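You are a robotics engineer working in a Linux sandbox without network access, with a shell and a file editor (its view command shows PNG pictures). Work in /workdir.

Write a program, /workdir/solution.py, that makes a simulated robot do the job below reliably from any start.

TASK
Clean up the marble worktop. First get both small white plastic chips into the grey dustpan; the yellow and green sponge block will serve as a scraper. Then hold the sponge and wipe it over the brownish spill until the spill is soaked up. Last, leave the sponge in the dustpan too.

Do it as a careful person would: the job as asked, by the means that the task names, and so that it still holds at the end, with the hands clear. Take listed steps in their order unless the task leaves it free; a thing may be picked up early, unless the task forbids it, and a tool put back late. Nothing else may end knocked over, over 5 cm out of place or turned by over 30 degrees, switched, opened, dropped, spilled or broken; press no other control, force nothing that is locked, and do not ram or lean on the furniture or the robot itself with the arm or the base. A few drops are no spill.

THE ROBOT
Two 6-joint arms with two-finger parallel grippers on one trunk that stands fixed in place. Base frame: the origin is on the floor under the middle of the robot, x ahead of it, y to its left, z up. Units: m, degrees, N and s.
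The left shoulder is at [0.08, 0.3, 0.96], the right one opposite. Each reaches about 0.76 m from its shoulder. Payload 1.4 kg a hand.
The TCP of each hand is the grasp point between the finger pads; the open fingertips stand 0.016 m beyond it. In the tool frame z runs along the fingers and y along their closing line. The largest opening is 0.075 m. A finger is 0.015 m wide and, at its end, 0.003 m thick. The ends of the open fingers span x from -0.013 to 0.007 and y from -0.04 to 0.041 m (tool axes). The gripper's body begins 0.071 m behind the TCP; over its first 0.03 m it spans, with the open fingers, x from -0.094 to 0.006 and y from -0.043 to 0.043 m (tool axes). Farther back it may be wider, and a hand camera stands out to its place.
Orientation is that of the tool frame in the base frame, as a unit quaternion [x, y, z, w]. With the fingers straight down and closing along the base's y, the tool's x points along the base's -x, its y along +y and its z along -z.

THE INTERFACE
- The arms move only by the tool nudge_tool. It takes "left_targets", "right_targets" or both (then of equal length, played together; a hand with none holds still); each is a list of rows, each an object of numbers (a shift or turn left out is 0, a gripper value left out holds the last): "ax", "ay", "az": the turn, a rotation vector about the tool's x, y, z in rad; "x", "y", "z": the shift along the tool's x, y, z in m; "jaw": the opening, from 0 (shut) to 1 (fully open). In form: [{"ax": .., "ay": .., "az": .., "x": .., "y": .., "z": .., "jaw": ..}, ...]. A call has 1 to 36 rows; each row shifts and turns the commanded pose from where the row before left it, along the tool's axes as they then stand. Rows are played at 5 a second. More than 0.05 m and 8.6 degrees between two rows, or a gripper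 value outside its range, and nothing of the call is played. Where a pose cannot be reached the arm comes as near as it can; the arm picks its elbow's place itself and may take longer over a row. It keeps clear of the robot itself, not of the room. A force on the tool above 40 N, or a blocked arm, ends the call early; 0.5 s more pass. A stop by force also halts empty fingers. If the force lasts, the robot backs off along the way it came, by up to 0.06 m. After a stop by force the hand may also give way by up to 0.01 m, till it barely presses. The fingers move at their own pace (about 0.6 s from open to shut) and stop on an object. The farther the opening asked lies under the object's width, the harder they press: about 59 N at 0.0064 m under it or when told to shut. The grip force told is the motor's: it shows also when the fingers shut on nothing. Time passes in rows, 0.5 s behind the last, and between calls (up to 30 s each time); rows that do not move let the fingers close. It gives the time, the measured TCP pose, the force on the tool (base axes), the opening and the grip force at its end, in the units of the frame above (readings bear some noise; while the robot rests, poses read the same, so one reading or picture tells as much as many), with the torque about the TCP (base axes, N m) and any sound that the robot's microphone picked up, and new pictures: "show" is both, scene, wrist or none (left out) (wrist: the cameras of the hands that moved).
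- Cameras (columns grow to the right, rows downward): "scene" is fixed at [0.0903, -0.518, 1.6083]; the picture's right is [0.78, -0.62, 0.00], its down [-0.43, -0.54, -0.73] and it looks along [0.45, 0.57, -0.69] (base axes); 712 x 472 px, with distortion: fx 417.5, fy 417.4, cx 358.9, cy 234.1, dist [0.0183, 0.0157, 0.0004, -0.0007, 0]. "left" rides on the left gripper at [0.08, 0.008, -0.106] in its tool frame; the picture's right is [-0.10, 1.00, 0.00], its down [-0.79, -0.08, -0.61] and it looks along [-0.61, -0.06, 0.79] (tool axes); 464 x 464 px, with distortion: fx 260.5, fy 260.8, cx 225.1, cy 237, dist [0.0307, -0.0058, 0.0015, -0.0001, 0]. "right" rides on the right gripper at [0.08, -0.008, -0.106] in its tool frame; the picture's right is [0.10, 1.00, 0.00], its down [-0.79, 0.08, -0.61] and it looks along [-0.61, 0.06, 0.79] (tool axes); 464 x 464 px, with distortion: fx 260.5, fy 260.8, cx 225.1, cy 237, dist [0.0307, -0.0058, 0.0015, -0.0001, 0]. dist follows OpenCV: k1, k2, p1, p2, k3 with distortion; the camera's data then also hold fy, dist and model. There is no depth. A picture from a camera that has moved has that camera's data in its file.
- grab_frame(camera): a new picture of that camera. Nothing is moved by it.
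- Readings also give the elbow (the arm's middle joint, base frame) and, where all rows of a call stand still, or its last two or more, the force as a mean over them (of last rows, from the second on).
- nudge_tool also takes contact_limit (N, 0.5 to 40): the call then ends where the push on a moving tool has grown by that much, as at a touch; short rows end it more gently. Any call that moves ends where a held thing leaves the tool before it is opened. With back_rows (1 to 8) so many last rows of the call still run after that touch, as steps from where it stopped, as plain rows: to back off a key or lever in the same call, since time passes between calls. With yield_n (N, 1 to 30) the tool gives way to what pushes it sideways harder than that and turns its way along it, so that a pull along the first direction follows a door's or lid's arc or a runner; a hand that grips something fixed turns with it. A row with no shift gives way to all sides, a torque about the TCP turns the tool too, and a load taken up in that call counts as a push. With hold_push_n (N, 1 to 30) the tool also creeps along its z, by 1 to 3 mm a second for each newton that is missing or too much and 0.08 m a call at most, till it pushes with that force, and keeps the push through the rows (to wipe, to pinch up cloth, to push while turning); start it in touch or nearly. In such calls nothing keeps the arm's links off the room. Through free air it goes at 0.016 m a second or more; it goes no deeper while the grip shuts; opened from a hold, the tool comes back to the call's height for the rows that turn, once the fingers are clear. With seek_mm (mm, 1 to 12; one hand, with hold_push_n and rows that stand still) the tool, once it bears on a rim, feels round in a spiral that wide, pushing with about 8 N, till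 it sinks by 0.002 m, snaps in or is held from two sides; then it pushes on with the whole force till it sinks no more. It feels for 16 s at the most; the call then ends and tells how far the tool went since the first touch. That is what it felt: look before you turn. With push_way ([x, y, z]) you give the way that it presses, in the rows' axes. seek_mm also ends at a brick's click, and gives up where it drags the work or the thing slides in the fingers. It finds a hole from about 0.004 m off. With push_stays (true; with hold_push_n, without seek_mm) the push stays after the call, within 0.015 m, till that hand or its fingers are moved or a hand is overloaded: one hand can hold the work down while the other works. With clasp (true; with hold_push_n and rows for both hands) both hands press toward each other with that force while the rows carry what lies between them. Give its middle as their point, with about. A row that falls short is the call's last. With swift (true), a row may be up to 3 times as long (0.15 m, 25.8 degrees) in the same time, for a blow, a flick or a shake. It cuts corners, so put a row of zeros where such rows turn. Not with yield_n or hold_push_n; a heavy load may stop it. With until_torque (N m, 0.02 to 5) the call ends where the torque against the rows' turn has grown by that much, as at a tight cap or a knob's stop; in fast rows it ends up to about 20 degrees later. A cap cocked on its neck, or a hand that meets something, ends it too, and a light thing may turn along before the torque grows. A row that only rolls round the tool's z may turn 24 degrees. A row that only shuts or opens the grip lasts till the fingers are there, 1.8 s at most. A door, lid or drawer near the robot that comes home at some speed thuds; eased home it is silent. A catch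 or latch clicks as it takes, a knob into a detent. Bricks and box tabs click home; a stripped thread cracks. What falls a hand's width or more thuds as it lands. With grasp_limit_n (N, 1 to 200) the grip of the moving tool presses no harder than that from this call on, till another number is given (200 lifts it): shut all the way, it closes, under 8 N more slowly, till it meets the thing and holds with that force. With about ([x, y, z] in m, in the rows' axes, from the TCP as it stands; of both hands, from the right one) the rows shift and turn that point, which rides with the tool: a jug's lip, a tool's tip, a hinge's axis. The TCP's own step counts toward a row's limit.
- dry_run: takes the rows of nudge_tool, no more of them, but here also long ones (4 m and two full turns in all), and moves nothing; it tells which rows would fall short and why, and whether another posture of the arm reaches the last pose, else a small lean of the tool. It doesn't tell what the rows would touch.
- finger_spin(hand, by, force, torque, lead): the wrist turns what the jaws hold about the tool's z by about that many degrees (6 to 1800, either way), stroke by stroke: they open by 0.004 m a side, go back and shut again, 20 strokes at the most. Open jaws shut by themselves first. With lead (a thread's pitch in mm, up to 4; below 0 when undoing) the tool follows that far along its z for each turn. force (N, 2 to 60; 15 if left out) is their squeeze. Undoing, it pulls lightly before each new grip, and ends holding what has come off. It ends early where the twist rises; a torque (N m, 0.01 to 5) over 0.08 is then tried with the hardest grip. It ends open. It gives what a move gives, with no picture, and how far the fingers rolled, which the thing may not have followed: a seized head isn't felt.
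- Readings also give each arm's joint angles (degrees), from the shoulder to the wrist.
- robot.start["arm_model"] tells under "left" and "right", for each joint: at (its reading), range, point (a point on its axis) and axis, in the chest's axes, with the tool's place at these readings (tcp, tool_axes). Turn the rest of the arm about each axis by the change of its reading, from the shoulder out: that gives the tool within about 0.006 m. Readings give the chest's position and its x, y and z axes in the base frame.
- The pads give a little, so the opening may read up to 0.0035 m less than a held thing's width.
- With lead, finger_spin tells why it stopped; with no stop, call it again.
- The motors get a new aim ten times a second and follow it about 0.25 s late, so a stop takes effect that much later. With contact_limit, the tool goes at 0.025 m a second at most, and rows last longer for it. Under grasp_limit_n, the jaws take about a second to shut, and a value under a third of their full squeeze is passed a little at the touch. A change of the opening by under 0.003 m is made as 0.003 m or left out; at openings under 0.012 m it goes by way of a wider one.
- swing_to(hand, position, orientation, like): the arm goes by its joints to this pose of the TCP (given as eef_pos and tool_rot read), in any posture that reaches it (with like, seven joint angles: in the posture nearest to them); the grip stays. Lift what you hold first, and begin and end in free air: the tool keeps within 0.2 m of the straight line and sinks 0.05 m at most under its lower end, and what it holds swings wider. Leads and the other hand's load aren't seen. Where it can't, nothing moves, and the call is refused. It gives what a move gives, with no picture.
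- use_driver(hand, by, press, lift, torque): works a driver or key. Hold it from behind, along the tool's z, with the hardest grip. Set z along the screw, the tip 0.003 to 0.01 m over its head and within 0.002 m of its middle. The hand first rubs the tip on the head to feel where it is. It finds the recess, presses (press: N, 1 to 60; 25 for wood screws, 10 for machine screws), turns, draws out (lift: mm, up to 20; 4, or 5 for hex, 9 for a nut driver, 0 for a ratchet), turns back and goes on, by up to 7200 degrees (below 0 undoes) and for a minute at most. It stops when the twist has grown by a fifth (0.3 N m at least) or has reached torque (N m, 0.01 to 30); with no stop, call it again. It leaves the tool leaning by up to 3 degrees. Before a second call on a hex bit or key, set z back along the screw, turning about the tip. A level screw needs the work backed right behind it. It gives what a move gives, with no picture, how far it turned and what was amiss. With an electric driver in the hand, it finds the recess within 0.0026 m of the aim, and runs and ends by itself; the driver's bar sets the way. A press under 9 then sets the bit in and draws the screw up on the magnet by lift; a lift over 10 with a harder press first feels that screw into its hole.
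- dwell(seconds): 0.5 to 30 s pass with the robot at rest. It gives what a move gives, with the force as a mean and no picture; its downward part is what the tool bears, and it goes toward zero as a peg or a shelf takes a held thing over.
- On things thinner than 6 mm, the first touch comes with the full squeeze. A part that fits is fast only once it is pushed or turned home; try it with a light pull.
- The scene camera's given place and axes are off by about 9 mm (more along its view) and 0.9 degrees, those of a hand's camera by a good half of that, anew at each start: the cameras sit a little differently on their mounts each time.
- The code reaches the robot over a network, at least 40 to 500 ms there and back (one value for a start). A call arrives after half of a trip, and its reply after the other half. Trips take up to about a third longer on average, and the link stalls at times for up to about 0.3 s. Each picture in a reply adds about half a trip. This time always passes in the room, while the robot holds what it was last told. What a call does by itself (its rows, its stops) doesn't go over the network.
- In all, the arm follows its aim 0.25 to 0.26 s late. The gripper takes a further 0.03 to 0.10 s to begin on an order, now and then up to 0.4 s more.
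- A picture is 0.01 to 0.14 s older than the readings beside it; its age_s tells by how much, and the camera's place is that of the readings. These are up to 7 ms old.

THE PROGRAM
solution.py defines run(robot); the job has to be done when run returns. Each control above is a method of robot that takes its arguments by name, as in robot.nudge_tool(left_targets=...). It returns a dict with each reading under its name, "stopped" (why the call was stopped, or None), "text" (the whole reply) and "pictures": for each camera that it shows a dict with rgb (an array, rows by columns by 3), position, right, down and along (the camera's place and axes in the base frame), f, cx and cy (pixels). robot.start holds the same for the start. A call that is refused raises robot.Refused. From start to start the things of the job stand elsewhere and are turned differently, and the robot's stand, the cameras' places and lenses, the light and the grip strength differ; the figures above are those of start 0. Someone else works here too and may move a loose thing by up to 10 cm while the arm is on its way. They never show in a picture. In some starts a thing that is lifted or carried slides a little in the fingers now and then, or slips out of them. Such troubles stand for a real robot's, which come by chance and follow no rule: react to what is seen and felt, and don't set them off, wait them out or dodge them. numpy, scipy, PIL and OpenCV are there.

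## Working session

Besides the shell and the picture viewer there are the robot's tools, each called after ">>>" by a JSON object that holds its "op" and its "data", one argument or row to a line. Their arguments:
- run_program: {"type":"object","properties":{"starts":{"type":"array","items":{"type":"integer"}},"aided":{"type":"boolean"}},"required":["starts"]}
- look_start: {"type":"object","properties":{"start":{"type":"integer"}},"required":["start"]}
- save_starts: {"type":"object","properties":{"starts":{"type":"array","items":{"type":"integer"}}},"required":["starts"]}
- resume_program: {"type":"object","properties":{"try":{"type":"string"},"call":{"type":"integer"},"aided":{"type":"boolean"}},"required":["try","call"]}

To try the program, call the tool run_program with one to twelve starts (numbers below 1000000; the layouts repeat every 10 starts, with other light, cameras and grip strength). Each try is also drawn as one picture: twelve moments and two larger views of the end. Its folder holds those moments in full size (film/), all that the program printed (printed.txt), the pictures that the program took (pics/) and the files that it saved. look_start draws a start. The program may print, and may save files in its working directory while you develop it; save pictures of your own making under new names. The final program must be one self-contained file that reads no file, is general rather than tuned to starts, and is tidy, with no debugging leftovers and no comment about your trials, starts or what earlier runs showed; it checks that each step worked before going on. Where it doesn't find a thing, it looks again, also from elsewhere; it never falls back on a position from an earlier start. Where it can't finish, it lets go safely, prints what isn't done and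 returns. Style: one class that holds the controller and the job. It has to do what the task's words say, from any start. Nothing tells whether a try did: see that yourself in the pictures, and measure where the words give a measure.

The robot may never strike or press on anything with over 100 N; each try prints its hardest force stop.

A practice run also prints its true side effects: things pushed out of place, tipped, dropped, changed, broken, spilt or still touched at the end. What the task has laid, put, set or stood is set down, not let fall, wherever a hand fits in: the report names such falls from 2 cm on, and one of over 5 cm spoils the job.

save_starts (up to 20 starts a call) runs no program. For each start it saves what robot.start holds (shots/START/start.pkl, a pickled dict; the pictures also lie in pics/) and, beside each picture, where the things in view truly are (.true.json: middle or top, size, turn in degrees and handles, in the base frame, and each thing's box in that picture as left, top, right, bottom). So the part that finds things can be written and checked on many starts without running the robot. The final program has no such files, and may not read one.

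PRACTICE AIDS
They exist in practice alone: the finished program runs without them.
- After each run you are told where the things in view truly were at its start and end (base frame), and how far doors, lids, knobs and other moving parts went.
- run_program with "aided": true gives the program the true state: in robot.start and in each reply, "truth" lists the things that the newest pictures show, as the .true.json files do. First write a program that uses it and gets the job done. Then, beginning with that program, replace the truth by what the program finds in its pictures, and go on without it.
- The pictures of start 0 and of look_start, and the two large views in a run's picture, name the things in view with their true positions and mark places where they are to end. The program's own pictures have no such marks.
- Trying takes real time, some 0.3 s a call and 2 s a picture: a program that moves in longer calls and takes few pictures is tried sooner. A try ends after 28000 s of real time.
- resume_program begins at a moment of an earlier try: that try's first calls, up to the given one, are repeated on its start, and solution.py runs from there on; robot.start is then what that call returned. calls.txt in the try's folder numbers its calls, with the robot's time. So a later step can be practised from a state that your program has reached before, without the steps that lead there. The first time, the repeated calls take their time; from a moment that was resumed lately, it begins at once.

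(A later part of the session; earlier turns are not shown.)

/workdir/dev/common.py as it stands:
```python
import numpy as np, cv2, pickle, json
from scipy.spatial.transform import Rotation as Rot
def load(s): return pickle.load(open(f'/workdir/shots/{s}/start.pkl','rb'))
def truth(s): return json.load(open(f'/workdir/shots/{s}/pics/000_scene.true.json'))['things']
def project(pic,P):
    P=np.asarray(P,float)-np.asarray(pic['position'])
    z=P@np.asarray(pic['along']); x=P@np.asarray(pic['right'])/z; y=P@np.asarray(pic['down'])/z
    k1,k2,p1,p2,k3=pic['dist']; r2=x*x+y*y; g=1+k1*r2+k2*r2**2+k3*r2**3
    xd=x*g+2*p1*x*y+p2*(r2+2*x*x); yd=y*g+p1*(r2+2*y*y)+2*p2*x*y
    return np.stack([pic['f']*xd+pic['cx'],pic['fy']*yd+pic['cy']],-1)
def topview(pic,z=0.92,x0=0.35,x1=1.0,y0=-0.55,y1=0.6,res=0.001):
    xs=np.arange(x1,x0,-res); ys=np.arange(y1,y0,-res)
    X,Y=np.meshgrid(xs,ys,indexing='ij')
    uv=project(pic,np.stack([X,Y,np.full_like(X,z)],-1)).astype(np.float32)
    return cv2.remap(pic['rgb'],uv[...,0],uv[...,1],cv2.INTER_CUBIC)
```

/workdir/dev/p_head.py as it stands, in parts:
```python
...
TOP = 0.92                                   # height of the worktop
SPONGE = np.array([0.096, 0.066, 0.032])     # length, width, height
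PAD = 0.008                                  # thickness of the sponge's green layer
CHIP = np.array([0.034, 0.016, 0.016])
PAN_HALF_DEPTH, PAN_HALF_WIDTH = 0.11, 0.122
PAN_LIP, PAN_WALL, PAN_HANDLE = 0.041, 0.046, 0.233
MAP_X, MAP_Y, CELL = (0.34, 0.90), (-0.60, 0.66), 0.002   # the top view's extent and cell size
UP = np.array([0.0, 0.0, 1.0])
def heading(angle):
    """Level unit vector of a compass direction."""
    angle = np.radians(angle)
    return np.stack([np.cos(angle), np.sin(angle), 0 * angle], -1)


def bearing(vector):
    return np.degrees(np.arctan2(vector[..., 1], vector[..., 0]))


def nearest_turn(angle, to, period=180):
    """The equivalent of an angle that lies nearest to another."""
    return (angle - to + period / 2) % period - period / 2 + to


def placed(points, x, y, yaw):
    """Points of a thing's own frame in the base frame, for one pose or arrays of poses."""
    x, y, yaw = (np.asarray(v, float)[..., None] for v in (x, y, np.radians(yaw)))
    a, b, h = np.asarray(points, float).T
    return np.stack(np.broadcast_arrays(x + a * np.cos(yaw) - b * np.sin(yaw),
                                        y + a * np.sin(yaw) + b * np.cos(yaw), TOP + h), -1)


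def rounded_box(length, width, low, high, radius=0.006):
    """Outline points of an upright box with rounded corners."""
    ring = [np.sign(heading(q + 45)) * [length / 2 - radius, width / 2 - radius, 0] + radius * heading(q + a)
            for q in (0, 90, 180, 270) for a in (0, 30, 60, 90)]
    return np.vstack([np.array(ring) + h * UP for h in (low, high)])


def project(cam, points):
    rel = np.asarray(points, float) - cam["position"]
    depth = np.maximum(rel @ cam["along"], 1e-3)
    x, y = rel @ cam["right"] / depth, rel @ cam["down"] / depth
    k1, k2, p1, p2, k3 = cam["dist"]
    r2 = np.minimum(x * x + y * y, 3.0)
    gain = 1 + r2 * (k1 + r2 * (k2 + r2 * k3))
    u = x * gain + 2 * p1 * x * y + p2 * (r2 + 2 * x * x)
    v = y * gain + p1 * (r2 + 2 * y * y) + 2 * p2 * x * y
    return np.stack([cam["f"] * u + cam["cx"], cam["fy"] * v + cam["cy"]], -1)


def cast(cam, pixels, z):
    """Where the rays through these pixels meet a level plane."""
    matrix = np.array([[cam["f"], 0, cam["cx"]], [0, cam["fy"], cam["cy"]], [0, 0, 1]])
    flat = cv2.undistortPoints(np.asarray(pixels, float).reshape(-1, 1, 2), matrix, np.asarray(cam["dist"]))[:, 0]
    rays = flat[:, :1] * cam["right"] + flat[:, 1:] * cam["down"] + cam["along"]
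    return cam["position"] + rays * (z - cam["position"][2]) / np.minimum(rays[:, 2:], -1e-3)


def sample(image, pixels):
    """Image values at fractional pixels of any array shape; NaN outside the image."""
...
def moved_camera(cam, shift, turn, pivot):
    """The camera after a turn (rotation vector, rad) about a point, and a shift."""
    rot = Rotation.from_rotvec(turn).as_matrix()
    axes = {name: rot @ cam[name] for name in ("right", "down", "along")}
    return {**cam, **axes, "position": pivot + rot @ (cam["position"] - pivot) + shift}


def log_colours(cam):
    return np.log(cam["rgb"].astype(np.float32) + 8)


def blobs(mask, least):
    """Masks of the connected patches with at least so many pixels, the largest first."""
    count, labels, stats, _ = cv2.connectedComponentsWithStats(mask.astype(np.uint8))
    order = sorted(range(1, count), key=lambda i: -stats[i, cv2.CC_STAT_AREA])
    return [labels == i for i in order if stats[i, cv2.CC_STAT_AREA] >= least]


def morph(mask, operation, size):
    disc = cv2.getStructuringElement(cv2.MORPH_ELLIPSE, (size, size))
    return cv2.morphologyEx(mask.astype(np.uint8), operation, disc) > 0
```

View /tmp/v.png

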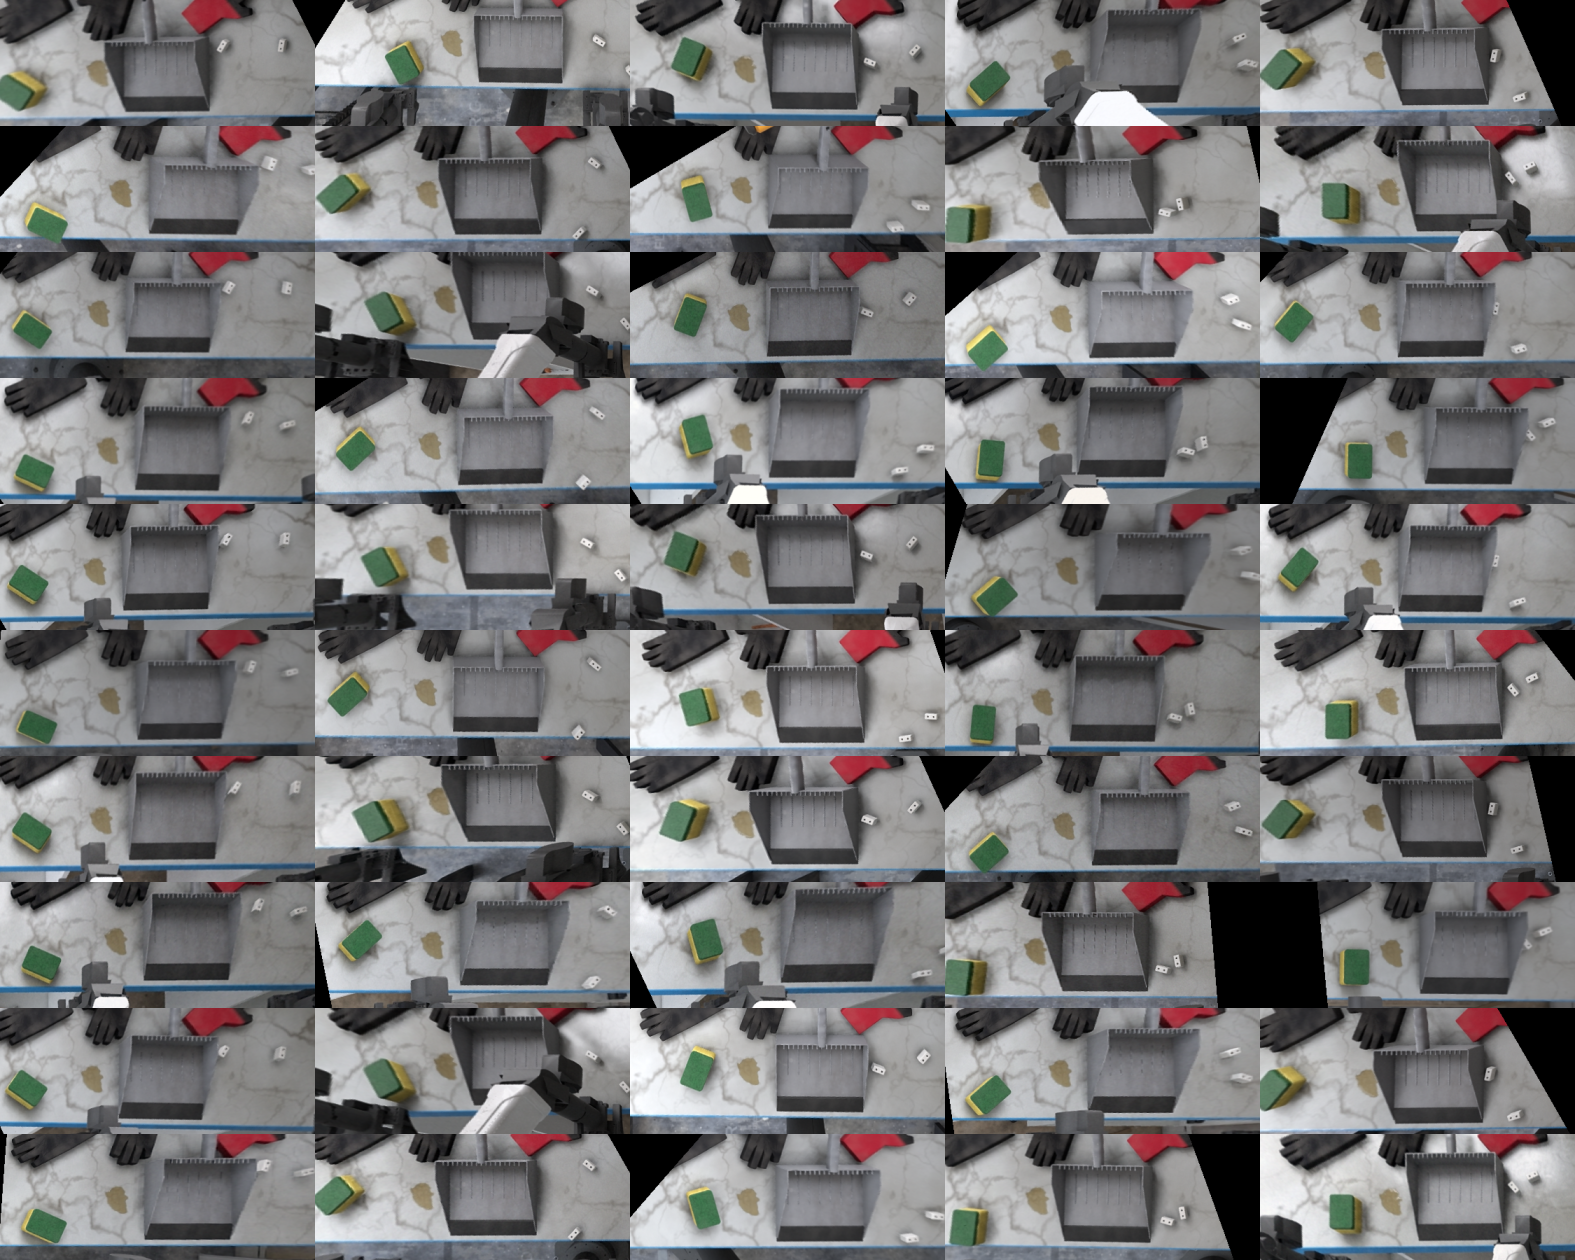

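```bash
cd /workdir
cd dev && cat > p_see.py <<'EOF'
    # ------------------------------------------------------------------ reading pictures

    @staticmethod
    def top_view(cam, z=TOP):
        """The picture's log colours laid out on the worktop, and each cell's place."""
        grid = np.stack(np.meshgrid(np.arange(*MAP_X, CELL), np.arange(*MAP_Y, CELL), [z], indexing="ij"), -1)[:, :, 0]
        return sample(log_colours(cam), project(cam, grid)), grid

    def find_edge(self, cam):
        """The worktop's front edge, from its blue band: x as a polynomial of y."""
        view, grid = self.top_view(cam)
        view = cv2.blur(view, (9, 1))
        blue = np.nan_to_num(view[..., 2] - view[..., 0])
        step = np.zeros_like(blue)
        step[:-3] = np.clip(blue[:-3] - blue[3:], 0, 0.3) * (blue[:-3] > 0.12)
        ys = grid[0, :, 1]
        lines = [(slope, x) for slope in np.arange(-0.12, 0.121, 0.005) for x in np.arange(0.37, 0.62, CELL)]
        rows = np.rint((np.array(lines) @ np.stack([ys, np.ones_like(ys)]) - MAP_X[0]) / CELL).astype(int)
        scores = step[rows.clip(0, len(step) - 1), np.arange(len(ys))].mean(1)
        slope, x = lines[int(np.argmax(scores))]
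        return np.array([slope, x + 0.003]) if scores.max() > 0.03 else None

    @staticmethod
    def sponge_masks(cam, near, within):
        """Masks of the sponge's green layer and of all of it, within a distance of a place."""
        r, g, b = np.moveaxis(cv2.GaussianBlur(log_colours(cam), (0, 0), 0.6), -1, 0)
        green = morph((g - r > 0.15) & (g - b > 0.05), cv2.MORPH_OPEN, 2)
        yellow = morph(((r + g) / 2 - b > 0.55) & (r - g < 0.25) & ~green, cv2.MORPH_OPEN, 3)
        for whole in blobs(morph(green | yellow, cv2.MORPH_CLOSE, 5), 60):
            pad = blobs(morph(green & whole, cv2.MORPH_CLOSE, 3), 20)
            if pad:
                spot = cast(cam, np.argwhere(pad[0]).mean(0)[::-1], TOP + SPONGE[2])[0]
                if (np.abs(spot[:2] - near[:2]) < within).all():
                    return pad[0], whole
        return None

    def fit_sponge(self, cam, near, within, pivot=None):
        """The sponge's pose from its outlines, or None.

        For a hand camera, pivot is the TCP: the hand's true lean and height are then fitted too.
        "standing" tells that it is on a long side, with its green face to the left of its yaw.
        """
        masks = self.sponge_masks(cam, near, within)
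        if masks is None:
            return None
        ways = heading(np.arange(0, 360, 15))[:, :2].T
        reach, clipped = [], []
        for mask in masks:
            pixels = np.argwhere(mask)[:, ::-1]
            outermost = pixels[np.argmax(pixels @ ways, 0)]
            reach.append((pixels @ ways).max(0) + 0.3)
            clipped.append(((outermost < 2) | (outermost > np.array(mask.shape[::-1]) - 3)).any(1))
        flat = [rounded_box(*SPONGE[:2], low, SPONGE[2]) for low in (SPONGE[2] - PAD, 0.001)]
        standing = [box[:, [0, 2, 1]] + [0, -SPONGE[2] / 2, SPONGE[1] / 2] for box in flat]

        def misses(v, boxes):
            view = cam if pivot is None else moved_camera(cam, -v[3] * UP, [v[4], v[5], 0], pivot)
            out = []
            for box, seen, cut, weight in zip(boxes, reach, clipped, (1.0, 0.4)):
                miss = (project(view, placed(box, v[0], v[1], v[2] * 100)) @ ways).max(0) - seen
                out.append(weight * np.where(cut, np.minimum(miss, 0), miss))
            return np.concatenate(out + [v[3:] / [0.004, 0.04, 0.04]])

        middle = cast(cam, np.argwhere(masks[1]).mean(0)[::-1], TOP + SPONGE[2] / 2)[0]
        span = np.sqrt(masks[1].sum())
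        best = None
        for boxes, yaws in ((flat, (0, 45, 90, 135)), (standing, range(0, 360, 60))):
            for yaw in yaws:
                fit = least_squares(misses, [*middle[:2], yaw / 100, 0, 0, 0], args=(boxes,), loss="soft_l1",
                                    x_scale=[0.01, 0.01, 0.1, 0.01, 0.05, 0.05], max_nfev=30)
                misfit = np.abs(fit.fun[:-3]).mean() / span * (1.0 if boxes is flat else 1.5)
                if best is None or misfit < best["misfit"]:
                    best = {"at": np.array([*fit.x[:2], TOP + fit.x[3]]), "yaw": fit.x[2] * 100, "misfit": misfit,
                            "standing": boxes is standing, "lean": fit.x[4:], "whole": not np.any(clipped[0])}
            if best["misfit"] < 0.015:
                break
        return best

    @staticmethod
    def pan_edges():
        """Points along the dustpan's edges, the way across each, and which side is the brighter."""
        d, w = PAN_HALF_DEPTH, PAN_HALF_WIDTH
        lines = [((-d, 0.002 - w, 0), (-d, w - 0.002, 0), (-1, 0, 0), 1),
                 ((PAN_LIP - d, 0.01 - w, 0.002), (PAN_LIP - d, w - 0.01, 0.002), (1, 0, 0), 1),
                 ((d, -w, PAN_WALL), (d, w, PAN_WALL), (1, 0, 0), 0)]
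        for side in (-1, 1):
            lines += [((-d, side * (w - 0.002), 0), (PAN_LIP - d, side * w, 0.01), (0, side, 0), 1),
                      ((PAN_LIP - d, side * w, 0.01), (0.05, side * w, PAN_WALL), (0, side, 0), 0),
                      ((0.05, side * w, PAN_WALL), (d, side * w, PAN_WALL), (0, side, 0), 0)]
        return (np.vstack([np.linspace(a, b, 16) for a, b, _, _ in lines]),
                np.repeat([line[2] for line in lines], 16, 0), np.repeat([line[3] for line in lines], 16))

    def find_pan(self, cam, edge, yaw_near):
        """The dustpan's middle and the way from its lip to its handle as (x, y, yaw), or None."""
        grey = log_colours(cam).mean(2)
        view, grid = self.top_view(cam)
        plain = np.where(view[..., 2] - view[..., 0] > 0.3, np.nan, view.mean(2))[::2, ::2].astype(np.float32)
        across = np.linspace(-0.09, 0.09, 7)
        strips = np.array([(g - PAN_HALF_DEPTH, s, 0) for g in (-0.008, 0.02, 0.055) for s in across])
        spots = grid[::3, ::3].reshape(-1, 3)
        spots = spots[(np.abs(spots[:, 0] - edge - 0.14) < 0.13) & (np.abs(spots[:, 1]) < 0.3)]
        guesses = []
        for yaw in yaw_near + np.arange(-60, 61, 5):
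            cells = (placed(strips, spots[:, 0], spots[:, 1], yaw)[..., 1::-1] - [MAP_Y[0], MAP_X[0]]) / (2 * CELL)
            before, lip, floor = np.moveaxis(sample(plain, cells).reshape(-1, 3, len(across)), 1, 0)
            scores = np.nan_to_num(np.clip(before - lip, -0.3, 0.4) + np.clip(floor - lip, -0.3, 0.4)
                                   - np.abs(lip - np.sort(lip, 1)[:, 2:3]).clip(0, 0.4)).mean(1)
            guesses += [(scores[i], *spots[i, :2], yaw) for i in np.argsort(-scores)[:3]]
        points, ways, signed = self.pan_edges()

        def match(poses):
            inner, outer = (sample(grey, project(cam, placed(points + k * ways, *poses.T))) for k in (-0.002, 0.002))
            step = np.nan_to_num(outer - inner)
            return np.tanh(np.where(signed, step, np.abs(step)) / 0.25).mean(1)

        def climb(pose):
            around = np.stack(np.meshgrid(*[np.arange(-2, 3)] * 3), -1).reshape(-1, 3)
            slides = pose + np.outer(np.arange(-0.04, 0.041, 0.002), heading(pose[2] + 90))
            pose = slides[np.argmax(match(slides))]
            for size in (0.002, 0.002, 0.001, 0.0005):
                poses = pose + around * [size, size, size * 500]
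                pose = poses[np.argmax(match(poses))]
            return pose

        poses = np.array([climb(np.array(guess[1:])) for guess in sorted(guesses, reverse=True)[:8]])
        scores = match(poses)
        self.last_score = scores.max()
        return poses[np.argmax(scores)] if scores.max() > 0.35 else None

    def find_chips(self, cam, edge):
        """Places of the things that look like chips, the likeliest first."""
        grey = log_colours(cam).mean(2)
        view, grid = self.top_view(cam, TOP + CHIP[2])
        level = np.nan_to_num(view.min(2), nan=5.0)
        bump = cv2.GaussianBlur(level, (0, 0), 2.0) - cv2.GaussianBlur(level, (0, 0), 7.0)
        peaks = (bump == cv2.dilate(bump, np.ones((9, 9)))) & (bump > 0.015) & np.isfinite(view[..., 0])
        peaks &= (grid[..., 0] > edge) & (grid[..., 0] < edge + 0.33) & (np.ptp(view, axis=2) < 0.25)
        face = np.array([(0, 0), (0, 0.004), (0, -0.004)] + [(a, b) for a in (-0.0135, 0.0135) for b in (-0.004, 0.004)])
        holes = np.array([(-0.008, 0), (0.008, 0)])
        rim = np.array([(a, b) for a in (-0.012, 0, 0.012) for b in (-0.0125, 0.0125)]
                       + [(a, b) for a in (-0.022, 0.022) for b in (-0.005, 0.005)])
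        model = np.c_[np.vstack([face, holes, rim]), np.full(19, CHIP[2])]
        offsets = np.arange(-0.009, 0.0091, 0.0015)
        dx, dy, yaws = (v.ravel() for v in np.meshgrid(offsets, offsets, np.arange(0, 180, 15)))
        found = []
        for spot in grid[peaks][np.argsort(-bump[peaks])[:60]]:
            points = placed(model, spot[0] + dx, spot[1] + dy, yaws)
            # A side that faces the camera hides the worktop next to it: look beside its foot.
            facing = (points[:, 9:] - points[:, :1]) @ ((cam["position"] - spot) * [1, 1, 0]) > 0
            points[:, 9:, 2] -= facing * CHIP[2]
            values = sample(grey, project(cam, points))
            bright = np.sort(values[:, :7])[:, 1:].mean(1)
            standout = bright - np.sort(values[:, 9:])[:, -4:].mean(1)
            dots = bright - values[:, 7:9].max(1)
            scores = np.nan_to_num(np.clip(standout, -1, 0.3) + 0.5 * np.clip(dots, 0, 0.4) - values[:, :7].std(1), nan=-1)
            i = int(np.argmax(scores))
            found.append((scores[i], np.array([*points[i, 0, :2], TOP]), standout[i], dots[i]))
        chips = []
        for item in sorted(found, key=lambda item: -item[0]):
            if all(np.linalg.norm(item[1] - other[1]) > 0.015 for other in chips):
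                chips.append(item)
        return chips

    def brownness(self, cam):
        """How much browner than the marble each cell of the top view is."""
        view, grid = self.top_view(cam)
        r, g, b = np.moveaxis(cv2.GaussianBlur(view, (0, 0), 0.8), -1, 0)
        tint = (r + g) / 2 - b
        strip = (np.abs(grid[..., 0] - 0.6) < 0.07) & np.isfinite(tint)
        tint = np.nan_to_num(tint - np.median(tint[strip]))
        return np.where((r - g > -0.04) & (r - g < 0.3), tint, 0), grid

EOF
cat > t2.py <<'EOF'
import sys,time
exec(open('p_head.py').read()+'class J:\n'+open('p_see.py').read())
from common import load,truth
np.set_printoptions(precision=3,suppress=True,linewidth=200)
j=J(); what=sys.argv[1]
for s in range(60):
    p=load(s)['pictures']['scene']; T=truth(s); t0=time.time()
    e=j.find_edge(p)
    pan=[t for t in T if t['name']=='dustpan'][0]
    if what=='pan':
        q=j.find_pan(p,e[1],0)
        print(s,'e',e,'pan',None if q is None else q-[pan['centre'][0]-0.0615,pan['centre'][1],0],'lip-edge',None if q is None else round(q[0]-0.11-np.polyval(e,q[1]),3),'%.2f'%j.last_score,end=' ')
        sp=[t for t in T if t['name']=='sponge'][0]; f=j.fit_sponge(p,np.array([0.6,0.1]),[0.22,0.6])
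        c=np.array(sp['corners']); a=bearing(max((c[1]-c[0],c[2]-c[1]),key=np.linalg.norm))
        print('sp',f and ((f['at']-sp['centre'])[:2],round(float(nearest_turn(f['yaw']-a,0))),round(float(f['misfit']),3),f['standing']),'%.1fs'%(time.time()-t0))
    if what=='chips':
        C=[t for t in T if t['name']=='corner block' and 'box' in t]
        P=[cast(p,[(t['box'][0]+t['box'][2])/2,(t['box'][1]+t['box'][3])/2],0.928)[0] for t in C]
        f=j.find_chips(p,e[1]); good=[x for x in f if any(np.linalg.norm((x[1]-q)[:2])<0.009 for q in P)]; bad=[x for x in f if not any(x is g for g in good)]
        print(s,len(C),'good',*['%.2f(%.2f,%.2f)'%(x[0],x[2],x[3]) for x in good],'bad',*['%.2f(%.2f,%.2f)@%.2f,%.2f'%(x[0],x[2],x[3],*x[1][:2]) for x in bad[:1]],'%.1fs'%(time.time()-t0))
EOF
python3 t2.py pan | awk 'NR<=30'; python3 t2.py chips
```

```text
Traceback (most recent call last):
  File "/workdir/dev/t2.py", line 11, in <module>
    q=j.find_pan(p,e[1],0)
                   ~^^^
TypeError: 'NoneType' object is not subscriptable
Traceback (most recent call last):
  File "/workdir/dev/t2.py", line 19, in <module>
    f=j.find_chips(p,e[1]); good=[x for x in f if any(np.linalg.norm((x[1]-q)[:2])<0.009 for q in P)]; bad=[x for x in f if not any(x is g for g in good)]
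                     ~^^^
TypeError: 'NoneType' object is not subscriptable
```

```bash
cd /workdir/dev && sed -i 's/view = cv2.blur(view, (9, 1))/view = cv2.GaussianBlur(view, (9, 1), 0)/' p_see.py; python3 t2.py pan > /tmp/pan.txt;  awk 'NR<=24' /tmp/pan.txt;  python3 t2.py chips
```

```text
0 e [-0.01   0.451] pan [0.011 0.023 0.5  ] lip-edge 0.017 0.72 sp (array([0.008, 0.033]), 4, 0.073, False) 0.3s
1 e [0.    0.497] pan [ 0.006 -0.005  0.25 ] lip-edge 0.016 0.76 sp (array([ 0.002, -0.013]), 6, 0.034, False) 0.3s
2 e [0.005 0.433] pan [-0.007 -0.    -0.5  ] lip-edge 0.017 0.54 sp (array([-0.01 , -0.005]), 0, 0.024, False) 0.3s
3 e [0.    0.443] pan [ 0.002 -0.004 -1.5  ] lip-edge 0.016 0.72 sp (array([ 0.002, -0.013]), -7, 0.037, False) 0.3s
4 e [0.015 0.427] pan [-0.014  0.007 -1.25 ] lip-edge 0.016 0.47 sp (array([-0.012, -0.006]), 2, 0.035, False) 0.3s
5 e [-0.005  0.451] pan [ 0.008  0.    -0.5  ] lip-edge 0.013 0.65 sp (array([ 0.004, -0.004]), 2, 0.029, False) 0.2s
6 e [-0.005  0.445] pan [0.005 0.017 0.   ] lip-edge 0.016 0.74 sp (array([0.005, 0.029]), -8, 0.029, False) 0.3s
7 e [-0.01   0.413] pan [-0.027  0.044 -0.5  ] lip-edge 0.016 0.58 sp (array([-0.024,  0.057]), 1, 0.012, False) 0.2s
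8 e [-0.01   0.449] pan None lip-edge None 0.24 sp (array([0.001, 0.012]), 1, 0.019, False) 0.3s
9 e [-0.01   0.435] pan [-0.006  0.004 -0.25 ] lip-edge 0.015 0.80 sp (array([-0.004,  0.005]), 3, 0.025, False) 0.3s
10 e [-0.01   0.429] pan [-0.014  0.     1.25 ] lip-edge 0.014 0.78 sp (array([-0.018, -0.004]), 11, 0.04, False) 0.3s
11 e [0.015 0.511] pan [ 0.018 -0.012 -1.   ] lip-edge 0.014 0.68 sp (array([ 0.018, -0.014]), -3, 0.029, False) 0.3s
12 e [0.01  0.435] pan [-0.008 -0.    -2.25 ] lip-edge 0.013 0.77 sp (array([-0.005, -0.001]), 0, 0.023, False) 0.2s
13 e [-0.01   0.451] pan [ 0.013 -0.013 -0.75 ] lip-edge 0.019 0.51 sp (array([ 0.005, -0.006]), 0, 0.017, False) 0.3s
14 e [-0.005  0.445] pan [ 0.006 -0.001 -0.75 ] lip-edge 0.017 0.77 sp (array([0.004, 0.004]), -5, 0.02, False) 0.3s
15 e [0.015 0.437] pan [-0.005 -0.023 -0.75 ] lip-edge 0.015 0.59 sp (array([-0.002, -0.011]), -2, 0.017, False) 0.3s
16 e [0.    0.435] pan [-0.006  0.004 -0.75 ] lip-edge 0.016 0.86 sp (array([-0.003,  0.011]), -3, 0.022, False) 0.3s
17 e [0.    0.455] pan [0.011 0.017 0.25 ] lip-edge 0.013 0.54 sp (array([0.004, 0.008]), -1, 0.029, False) 0.3s
18 e [-0.01   0.437] pan [-0.005  0.008 -0.25 ] lip-edge 0.015 0.76 sp (array([-0.008,  0.008]), 3, 0.036, False) 0.3s
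19 e [0.    0.445] pan [0.001 0.01  0.25 ] lip-edge 0.012 0.66 sp (array([0.001, 0.008]), 2, 0.03, False) 0.3s
20 e [0.005 0.461] pan [ 0.018 -0.003 -0.75 ] lip-edge 0.013 0.57 sp (array([ 0.013, -0.005]), 0, 0.035, False) 0.3s
21 e [0.    0.495] pan [0.001 0.004 0.5  ] lip-edge 0.012 0.61 sp (array([0.005, 0.006]), 8, 0.029, False) 0.3s
22 e [-0.02   0.451] pan [0.008 0.015 0.5  ] lip-edge 0.014 0.61 sp (array([0.   , 0.019]), -1, 0.018, False) 0.3s
23 e [-0.01   0.445] pan [ 0.003 -0.006  0.5  ] lip-edge 0.014 0.58 sp (array([-0.005, -0.003]), 0, 0.019, False) 0.3s
0 2 good 0.46(0.29,0.38) 0.27(0.16,0.28) bad 0.42(0.33,0.52)@0.71,0.16 0.3s
1 2 good 0.49(0.37,0.43) 0.49(0.44,0.57) bad 0.40(0.34,0.75)@0.74,0.03 0.2s
2 2 good 0.47(0.37,0.64) 0.45(0.34,0.57) bad 0.44(0.36,0.51)@0.68,-0.11 0.2s
3 2 good 0.49(0.34,1.39) 0.49(0.31,0.40) bad 0.28(0.18,0.62)@0.66,-0.02 0.2s
4 2 good bad 0.45(0.35,0.42)@0.68,-0.12 0.2s
5 2 good 0.49(0.39,0.45) 0.48(0.32,1.14) bad 0.29(0.60,0.02)@0.47,0.01 0.2s
6 2 good 0.49(0.33,0.44) 0.47(0.32,0.94) bad 0.24(0.27,0.33)@0.67,0.14 0.2s
7 2 good 0.49(0.39,0.78) 0.49(0.32,0.48) bad 0.20(0.13,0.53)@0.64,0.14 0.3s
8 2 good 0.48(0.38,0.63) 0.48(0.51,0.68) bad 0.46(0.37,0.50)@0.71,-0.04 0.2s
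9 2 good 0.47(0.29,0.56) bad 0.39(0.58,0.85)@0.69,0.05 0.2s
10 2 good 0.48(0.50,0.45) 0.44(0.26,0.55) bad 0.22(0.26,-0.01)@0.77,0.29 0.2s
11 2 good 0.49(0.50,1.04) 0.48(0.41,0.59) bad 0.30(0.59,0.02)@0.53,-0.12 0.2s
12 2 good 0.47(0.55,0.56) 0.44(0.26,0.62) bad 0.36(0.41,0.66)@0.68,0.09 0.2s
13 2 good 0.43(0.34,0.42) bad 0.46(0.38,0.51)@0.71,-0.15 0.2s
14 2 good 0.49(0.32,0.71) 0.49(0.74,0.42) bad 0.32(0.32,0.54)@0.67,0.12 0.2s
15 2 good 0.47(0.34,0.41) 0.44(0.32,0.38) bad 0.20(0.33,-0.04)@0.45,-0.00 0.2s
16 2 good 0.49(0.35,0.93) 0.48(0.36,0.77) bad 0.34(0.29,0.58)@0.66,-0.01 0.2s
17 2 good 0.47(0.44,0.39) 0.27(0.31,-0.02) bad 0.29(0.41,-0.01)@0.48,-0.06 0.3s
18 2 good 0.49(0.39,0.40) 0.49(0.45,0.50) bad 0.25(0.32,-0.08)@0.75,0.27 0.2s
19 2 good 0.46(0.39,0.37) bad 0.43(0.50,0.50)@0.69,0.04 0.2s
20 2 good 0.46(0.34,0.43) 0.30(0.38,0.08) bad 0.20(0.08,0.37)@0.67,-0.05 0.2s
21 2 good bad 0.45(0.36,0.44)@0.74,0.04 0.2s
22 2 good 0.48(0.42,0.64) 0.48(0.39,0.66) bad 0.30(0.15,0.55)@0.66,-0.08 0.2s
23 2 good 0.45(0.42,0.32) bad 0.29(0.30,0.01)@0.46,0.01 0.2s
24 2 good 0.46(0.36,0.49) 0.42(0.25,0.67) bad 0.30(0.15,0.54)@0.67,0.06 0.2s
25 2 good 0.40(0.33,0.27) bad 0.33(0.25,0.31)@0.66,-0.09 0.2s
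26 2 good 0.48(0.32,0.57) 0.38(0.43,0.23) bad 0.30(0.33,0.03)@0.46,0.08 0.2s
27 2 good 0.42(0.38,0.30) 0.42(0.33,0.36) bad 0.45(0.31,0.47)@0.71,-0.08 0.2s
28 2 good 0.48(0.49,0.53) 0.47(0.39,0.48) bad 0.44(0.31,0.67)@0.72,-0.06 0.2s
29 2 good 0.46(0.35,0.44) bad 0.41(0.28,0.69)@0.67,-0.18 0.2s
30 2 good 0.48(0.35,0.48) bad 0.46(0.31,0.56)@0.68,-0.05 0.2s
31 2 good 0.49(0.42,0.65) 0.49(0.40,0.77) bad 0.32(0.32,0.43)@0.73,0.08 0.2s
32 2 good 0.48(0.57,0.43) bad 0.25(0.16,0.74)@0.71,-0.01 0.2s
33 2 good 0.32(0.36,0.17) bad 0.29(0.15,0.38)@0.67,-0.03 0.2s
34 2 good 0.48(0.37,0.46) 0.41(0.23,0.40) bad 0.35(0.47,0.46)@0.68,-0.07 0.2s
35 2 good 0.38(0.34,0.19) 0.32(0.29,0.15) bad 0.27(0.21,0.36)@0.66,-0.05 0.2s
36 2 good 0.49(0.37,0.74) 0.48(0.44,0.72) bad 0.30(0.58,0.03)@0.48,0.03 0.2s
37 2 good 0.49(0.39,0.76) 0.49(0.30,0.55) bad 0.32(0.17,0.60)@0.65,0.00 0.2s
38 2 good 0.48(0.42,0.53) 0.48(0.49,0.52) bad 0.45(0.33,0.42)@0.67,-0.06 0.2s
39 2 good 0.49(0.39,0.57) 0.48(0.58,0.49) bad 0.36(0.22,0.62)@0.65,-0.07 0.2s
40 2 good 0.38(0.29,0.24) 0.29(0.32,0.05) bad 0.45(0.35,0.43)@0.70,-0.08 0.2s
41 2 good 0.49(0.38,0.97) 0.48(0.32,0.81) bad 0.40(0.33,0.37)@0.73,0.08 0.2s
42 2 good 0.48(0.29,1.16) 0.47(0.49,0.61) bad 0.29(0.19,0.29)@0.66,-0.01 0.2s
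43 2 good 0.48(0.38,0.64) 0.48(0.48,1.33) bad 0.32(0.18,0.67)@0.65,-0.00 0.2s
44 2 good 0.49(0.30,1.25) 0.49(0.73,0.89) bad 0.24(0.28,0.19)@0.58,0.15 0.2s
45 2 good 0.42(0.35,0.33) bad 0.36(0.33,0.43)@0.71,-0.11 0.2s
46 2 good 0.46(0.32,0.60) 0.23(0.29,-0.02) bad 0.42(0.32,0.46)@0.69,-0.11 0.2s
47 2 good 0.38(0.49,0.34) bad 0.46(0.28,0.46)@0.72,-0.16 0.3s
48 2 good 0.49(0.51,1.04) 0.49(0.44,1.10) bad 0.39(0.44,0.53)@0.66,0.18 0.2s
49 2 good 0.39(0.35,0.23) 0.19(0.24,0.22) bad 0.44(0.35,0.47)@0.66,-0.05 0.2s
50 2 good 0.46(0.35,0.41) bad 0.41(0.34,0.43)@0.66,-0.04 0.2s
51 2 good bad 0.36(0.58,0.33)@0.72,0.06 0.2s
52 2 good 0.47(0.39,0.76) 0.29(0.35,0.05) bad 0.30(0.62,0.01)@0.47,0.01 0.2s
53 2 good 0.37(0.31,0.25) bad 0.43(0.35,0.52)@0.68,-0.08 0.2s
54 2 good 0.48(0.30,1.06) 0.48(0.72,0.79) bad 0.25(0.14,0.36)@0.64,0.14 0.2s
55 2 good bad 0.41(0.27,0.39)@0.68,-0.10 0.2s
56 2 good 0.49(0.34,0.94) 0.48(0.33,1.12) bad 0.26(0.28,0.09)@0.73,0.19 0.2s
57 2 good bad 0.27(0.32,0.06)@0.53,-0.33 0.2s
58 2 good 0.49(0.47,0.72) 0.49(0.40,0.43) bad 0.42(0.32,0.53)@0.67,0.05 0.2s
59 2 good 0.45(0.31,0.33) bad 0.39(0.47,0.47)@0.69,0.05 0.2s
```

```bash
cd /workdir/dev && grep -c None /tmp/pan.txt; grep None /tmp/pan.txt | cut -c1-80; cat > t3.py <<'EOF'
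exec(open('p_head.py').read()+'class J:\n'+open('p_see.py').read())
from common import load,truth
j=J(); tiles=[]
for s in (4,9,13,17,19,21,23,25,29,30,32,33,45,46,47,49,50,51,55,57):
    p=load(s)['pictures']['scene']; T=truth(s); e=j.find_edge(p); f=j.find_chips(p,e[1])
    for t in T:
        if t['name']=='corner block' and 'box' in t:
            b=t['box']; c=np.array([(b[0]+b[2])/2,(b[1]+b[3])/2]); q=cast(p,c,0.928)[0]
            if any(np.linalg.norm((x[1]-q)[:2])<0.009 and x[0]>0.3 for x in f): continue
            im=cv2.resize(cv2.getRectSubPix(p['rgb'],(40,40),tuple(c)),None,fx=3.6,fy=3.6,interpolation=cv2.INTER_CUBIC)
            for x in f[:8]:
                uv=(project(p,x[1]+[0,0,0.016])-c+20)*3.6; cv2.putText(im,'.%d'%(x[0]*100),tuple(uv.astype(int)),0,0.4,(255,0,255))
            cv2.putText(im,str(s),(2,12),0,0.5,(255,255,0)); tiles.append(im)
while len(tiles)%10: tiles.append(tiles[0]*0)
for s in (0,1,3,6,10,11,18,20,21,7):
    p=load(s)['pictures']['scene']; f=j.fit_sponge(p,np.array([0.6,0.1]),[0.22,0.6]); g,w=j.sponge_masks(p,np.array([0.6,0.1]),[0.22,0.6])
    c=project(p,f['at']+[0,0,0.016]).round().astype(int); im=cv2.resize(p['rgb'],None,fx=2,fy=2,interpolation=cv2.INTER_CUBIC)
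    for m,col in ((w,(255,0,0)),(g,(0,0,255))):
        cs,_=cv2.findContours(cv2.resize(m.astype(np.uint8),None,fx=2,fy=2,interpolation=0),0,1); cv2.drawContours(im,cs,-1,col,1)
    for low in (0.024,0): 
        P=project(p,placed(rounded_box(0.096,0.066,low,0.032),*f['at'][:2],f['yaw']))*2+0.5; cv2.polylines(im,[cv2.convexHull(P.round().astype(np.int32))],True,(255,255,255))
    tiles.append(cv2.getRectSubPix(im,(144,144),tuple(map(float,c*2))))
cv2.imwrite('/tmp/v.png',np.vstack([np.hstack(tiles[i:i+10]) for i in range(0,len(tiles),10)])[...,::-1])
EOF
python3 t3.py
```

```text
2
8 e [-0.01   0.449] pan None lip-edge None 0.24 sp (array([0.001, 0.012]), 1, 0.
51 e [-0.015  0.465] pan None lip-edge None 0.32 sp (array([-0.027,  0.006]), 9,
```

View /tmp/v.png

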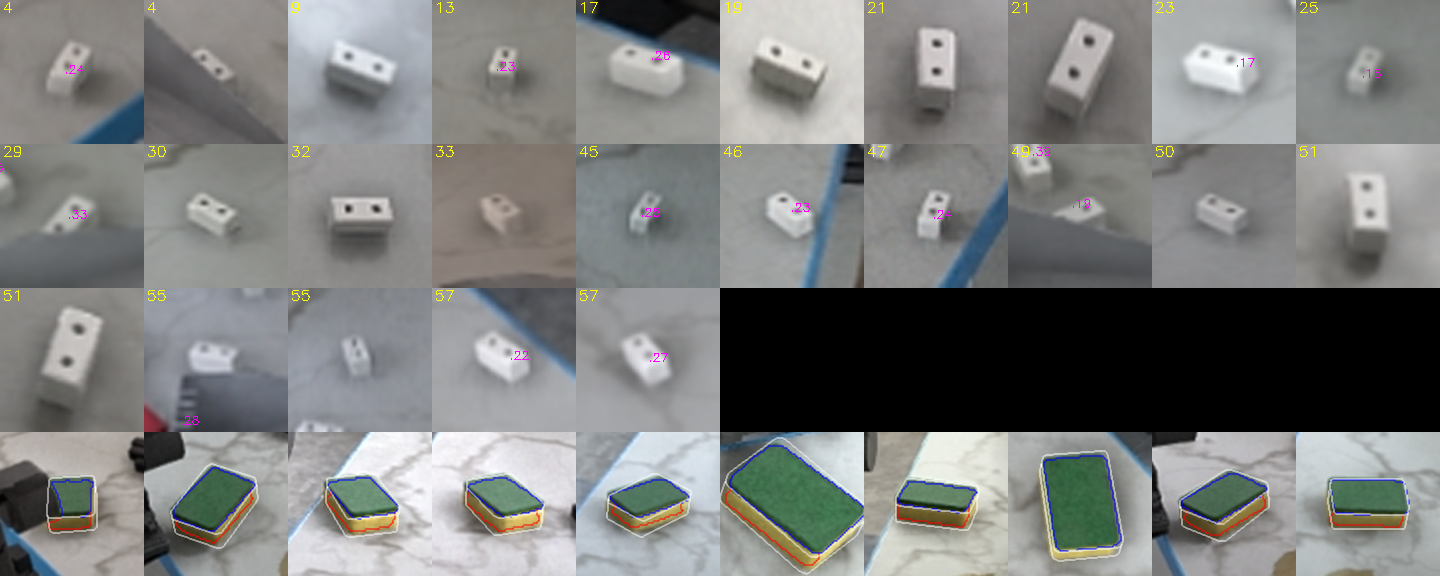

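```bash
cd /workdir/dev && cat > t4.py <<'EOF'
exec(open('p_head.py').read()+'class J:\n'+open('p_see.py').read())
from common import load,truth
import pickle
np.set_printoptions(precision=2,suppress=True,linewidth=200)
j=J(); S=[];Y=[];G=[];V=[]
for s in range(60):
    p=load(s)['pictures']['scene']; f=j.fit_sponge(p,np.array([0.6,0.1]),[0.22,0.6]); g,w=j.sponge_masks(p,np.array([0.6,0.1]),[0.22,0.6])
    L=log_colours(p); G.append(np.median(L[g][:,[1,1]]-L[g][:,[0,2]],0))
    t,grid=j.brownness(p); e=j.find_edge(p); pan=[t for t in truth(s) if t['name']=='dustpan'][0]['centre']
    m=(np.abs(grid[...,0]-pan[0]+0.06)<0.06)&(np.abs(grid[...,1]-pan[1]-0.19)<0.05)
    o=(np.abs(grid[...,0]-pan[0]+0.06)<0.09)&(grid[...,1]<pan[1]-0.15)
    v=np.sort(t[m])[::-1]; S.append([v[100],v[400],(v>0.25).sum()*4/100,np.sort(t[o])[-30]])
    y=w&~g; Y.append(np.percentile(L[y][:,:2].mean(1)-L[y][:,2],[50,90]))
print('green',np.percentile(G,[0,10,50,100],0)); print('spill p100,p400,area,veins\n',np.percentile(S,[0,10,50,90,100],0)); print('yellow',np.percentile(Y,[0,10,50,100],0))
log=pickle.load(open('../runs/004_start5/log.pkl','rb'))
p=[o['pictures']['left'] for o in log if 'left' in o['pictures']][2]; L=log_colours(p)
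r,g,b=np.moveaxis(cv2.GaussianBlur(L,(0,0),0.6),-1,0)
print(np.c_[p['rgb'][100:240:6,240],(g-r)[100:240:6,240],(g-b)[100:240:6,240]])
p=load(18)['pictures']['scene']; f=j.fit_sponge(p,np.array([0.6,0.1]),[0.22,0.6]); c=project(p,f['at']).astype(int); print(c)
p=load(3)['pictures']['scene']; f=j.fit_sponge(p,np.array([0.6,0.1]),[0.22,0.6]); c=project(p,f['at']).astype(int);print(p['rgb'][c[1]-8:c[1]+14,c[0]-6].T)
EOF
python3 t4.py
```

```text
Traceback (most recent call last):
  File "/workdir/dev/t4.py", line 13, in <module>
    y=w&~g; Y.append(np.percentile(L[y][:,:2].mean(1)-L[y][:,2],[50,90]))
                     ~~~~~~~~~~~~~^^^^^^^^^^^^^^^^^^^^^^^^^^^^^^^^^^^^^^
IndexError: index -1 is out of bounds for axis 0 with size 0
```

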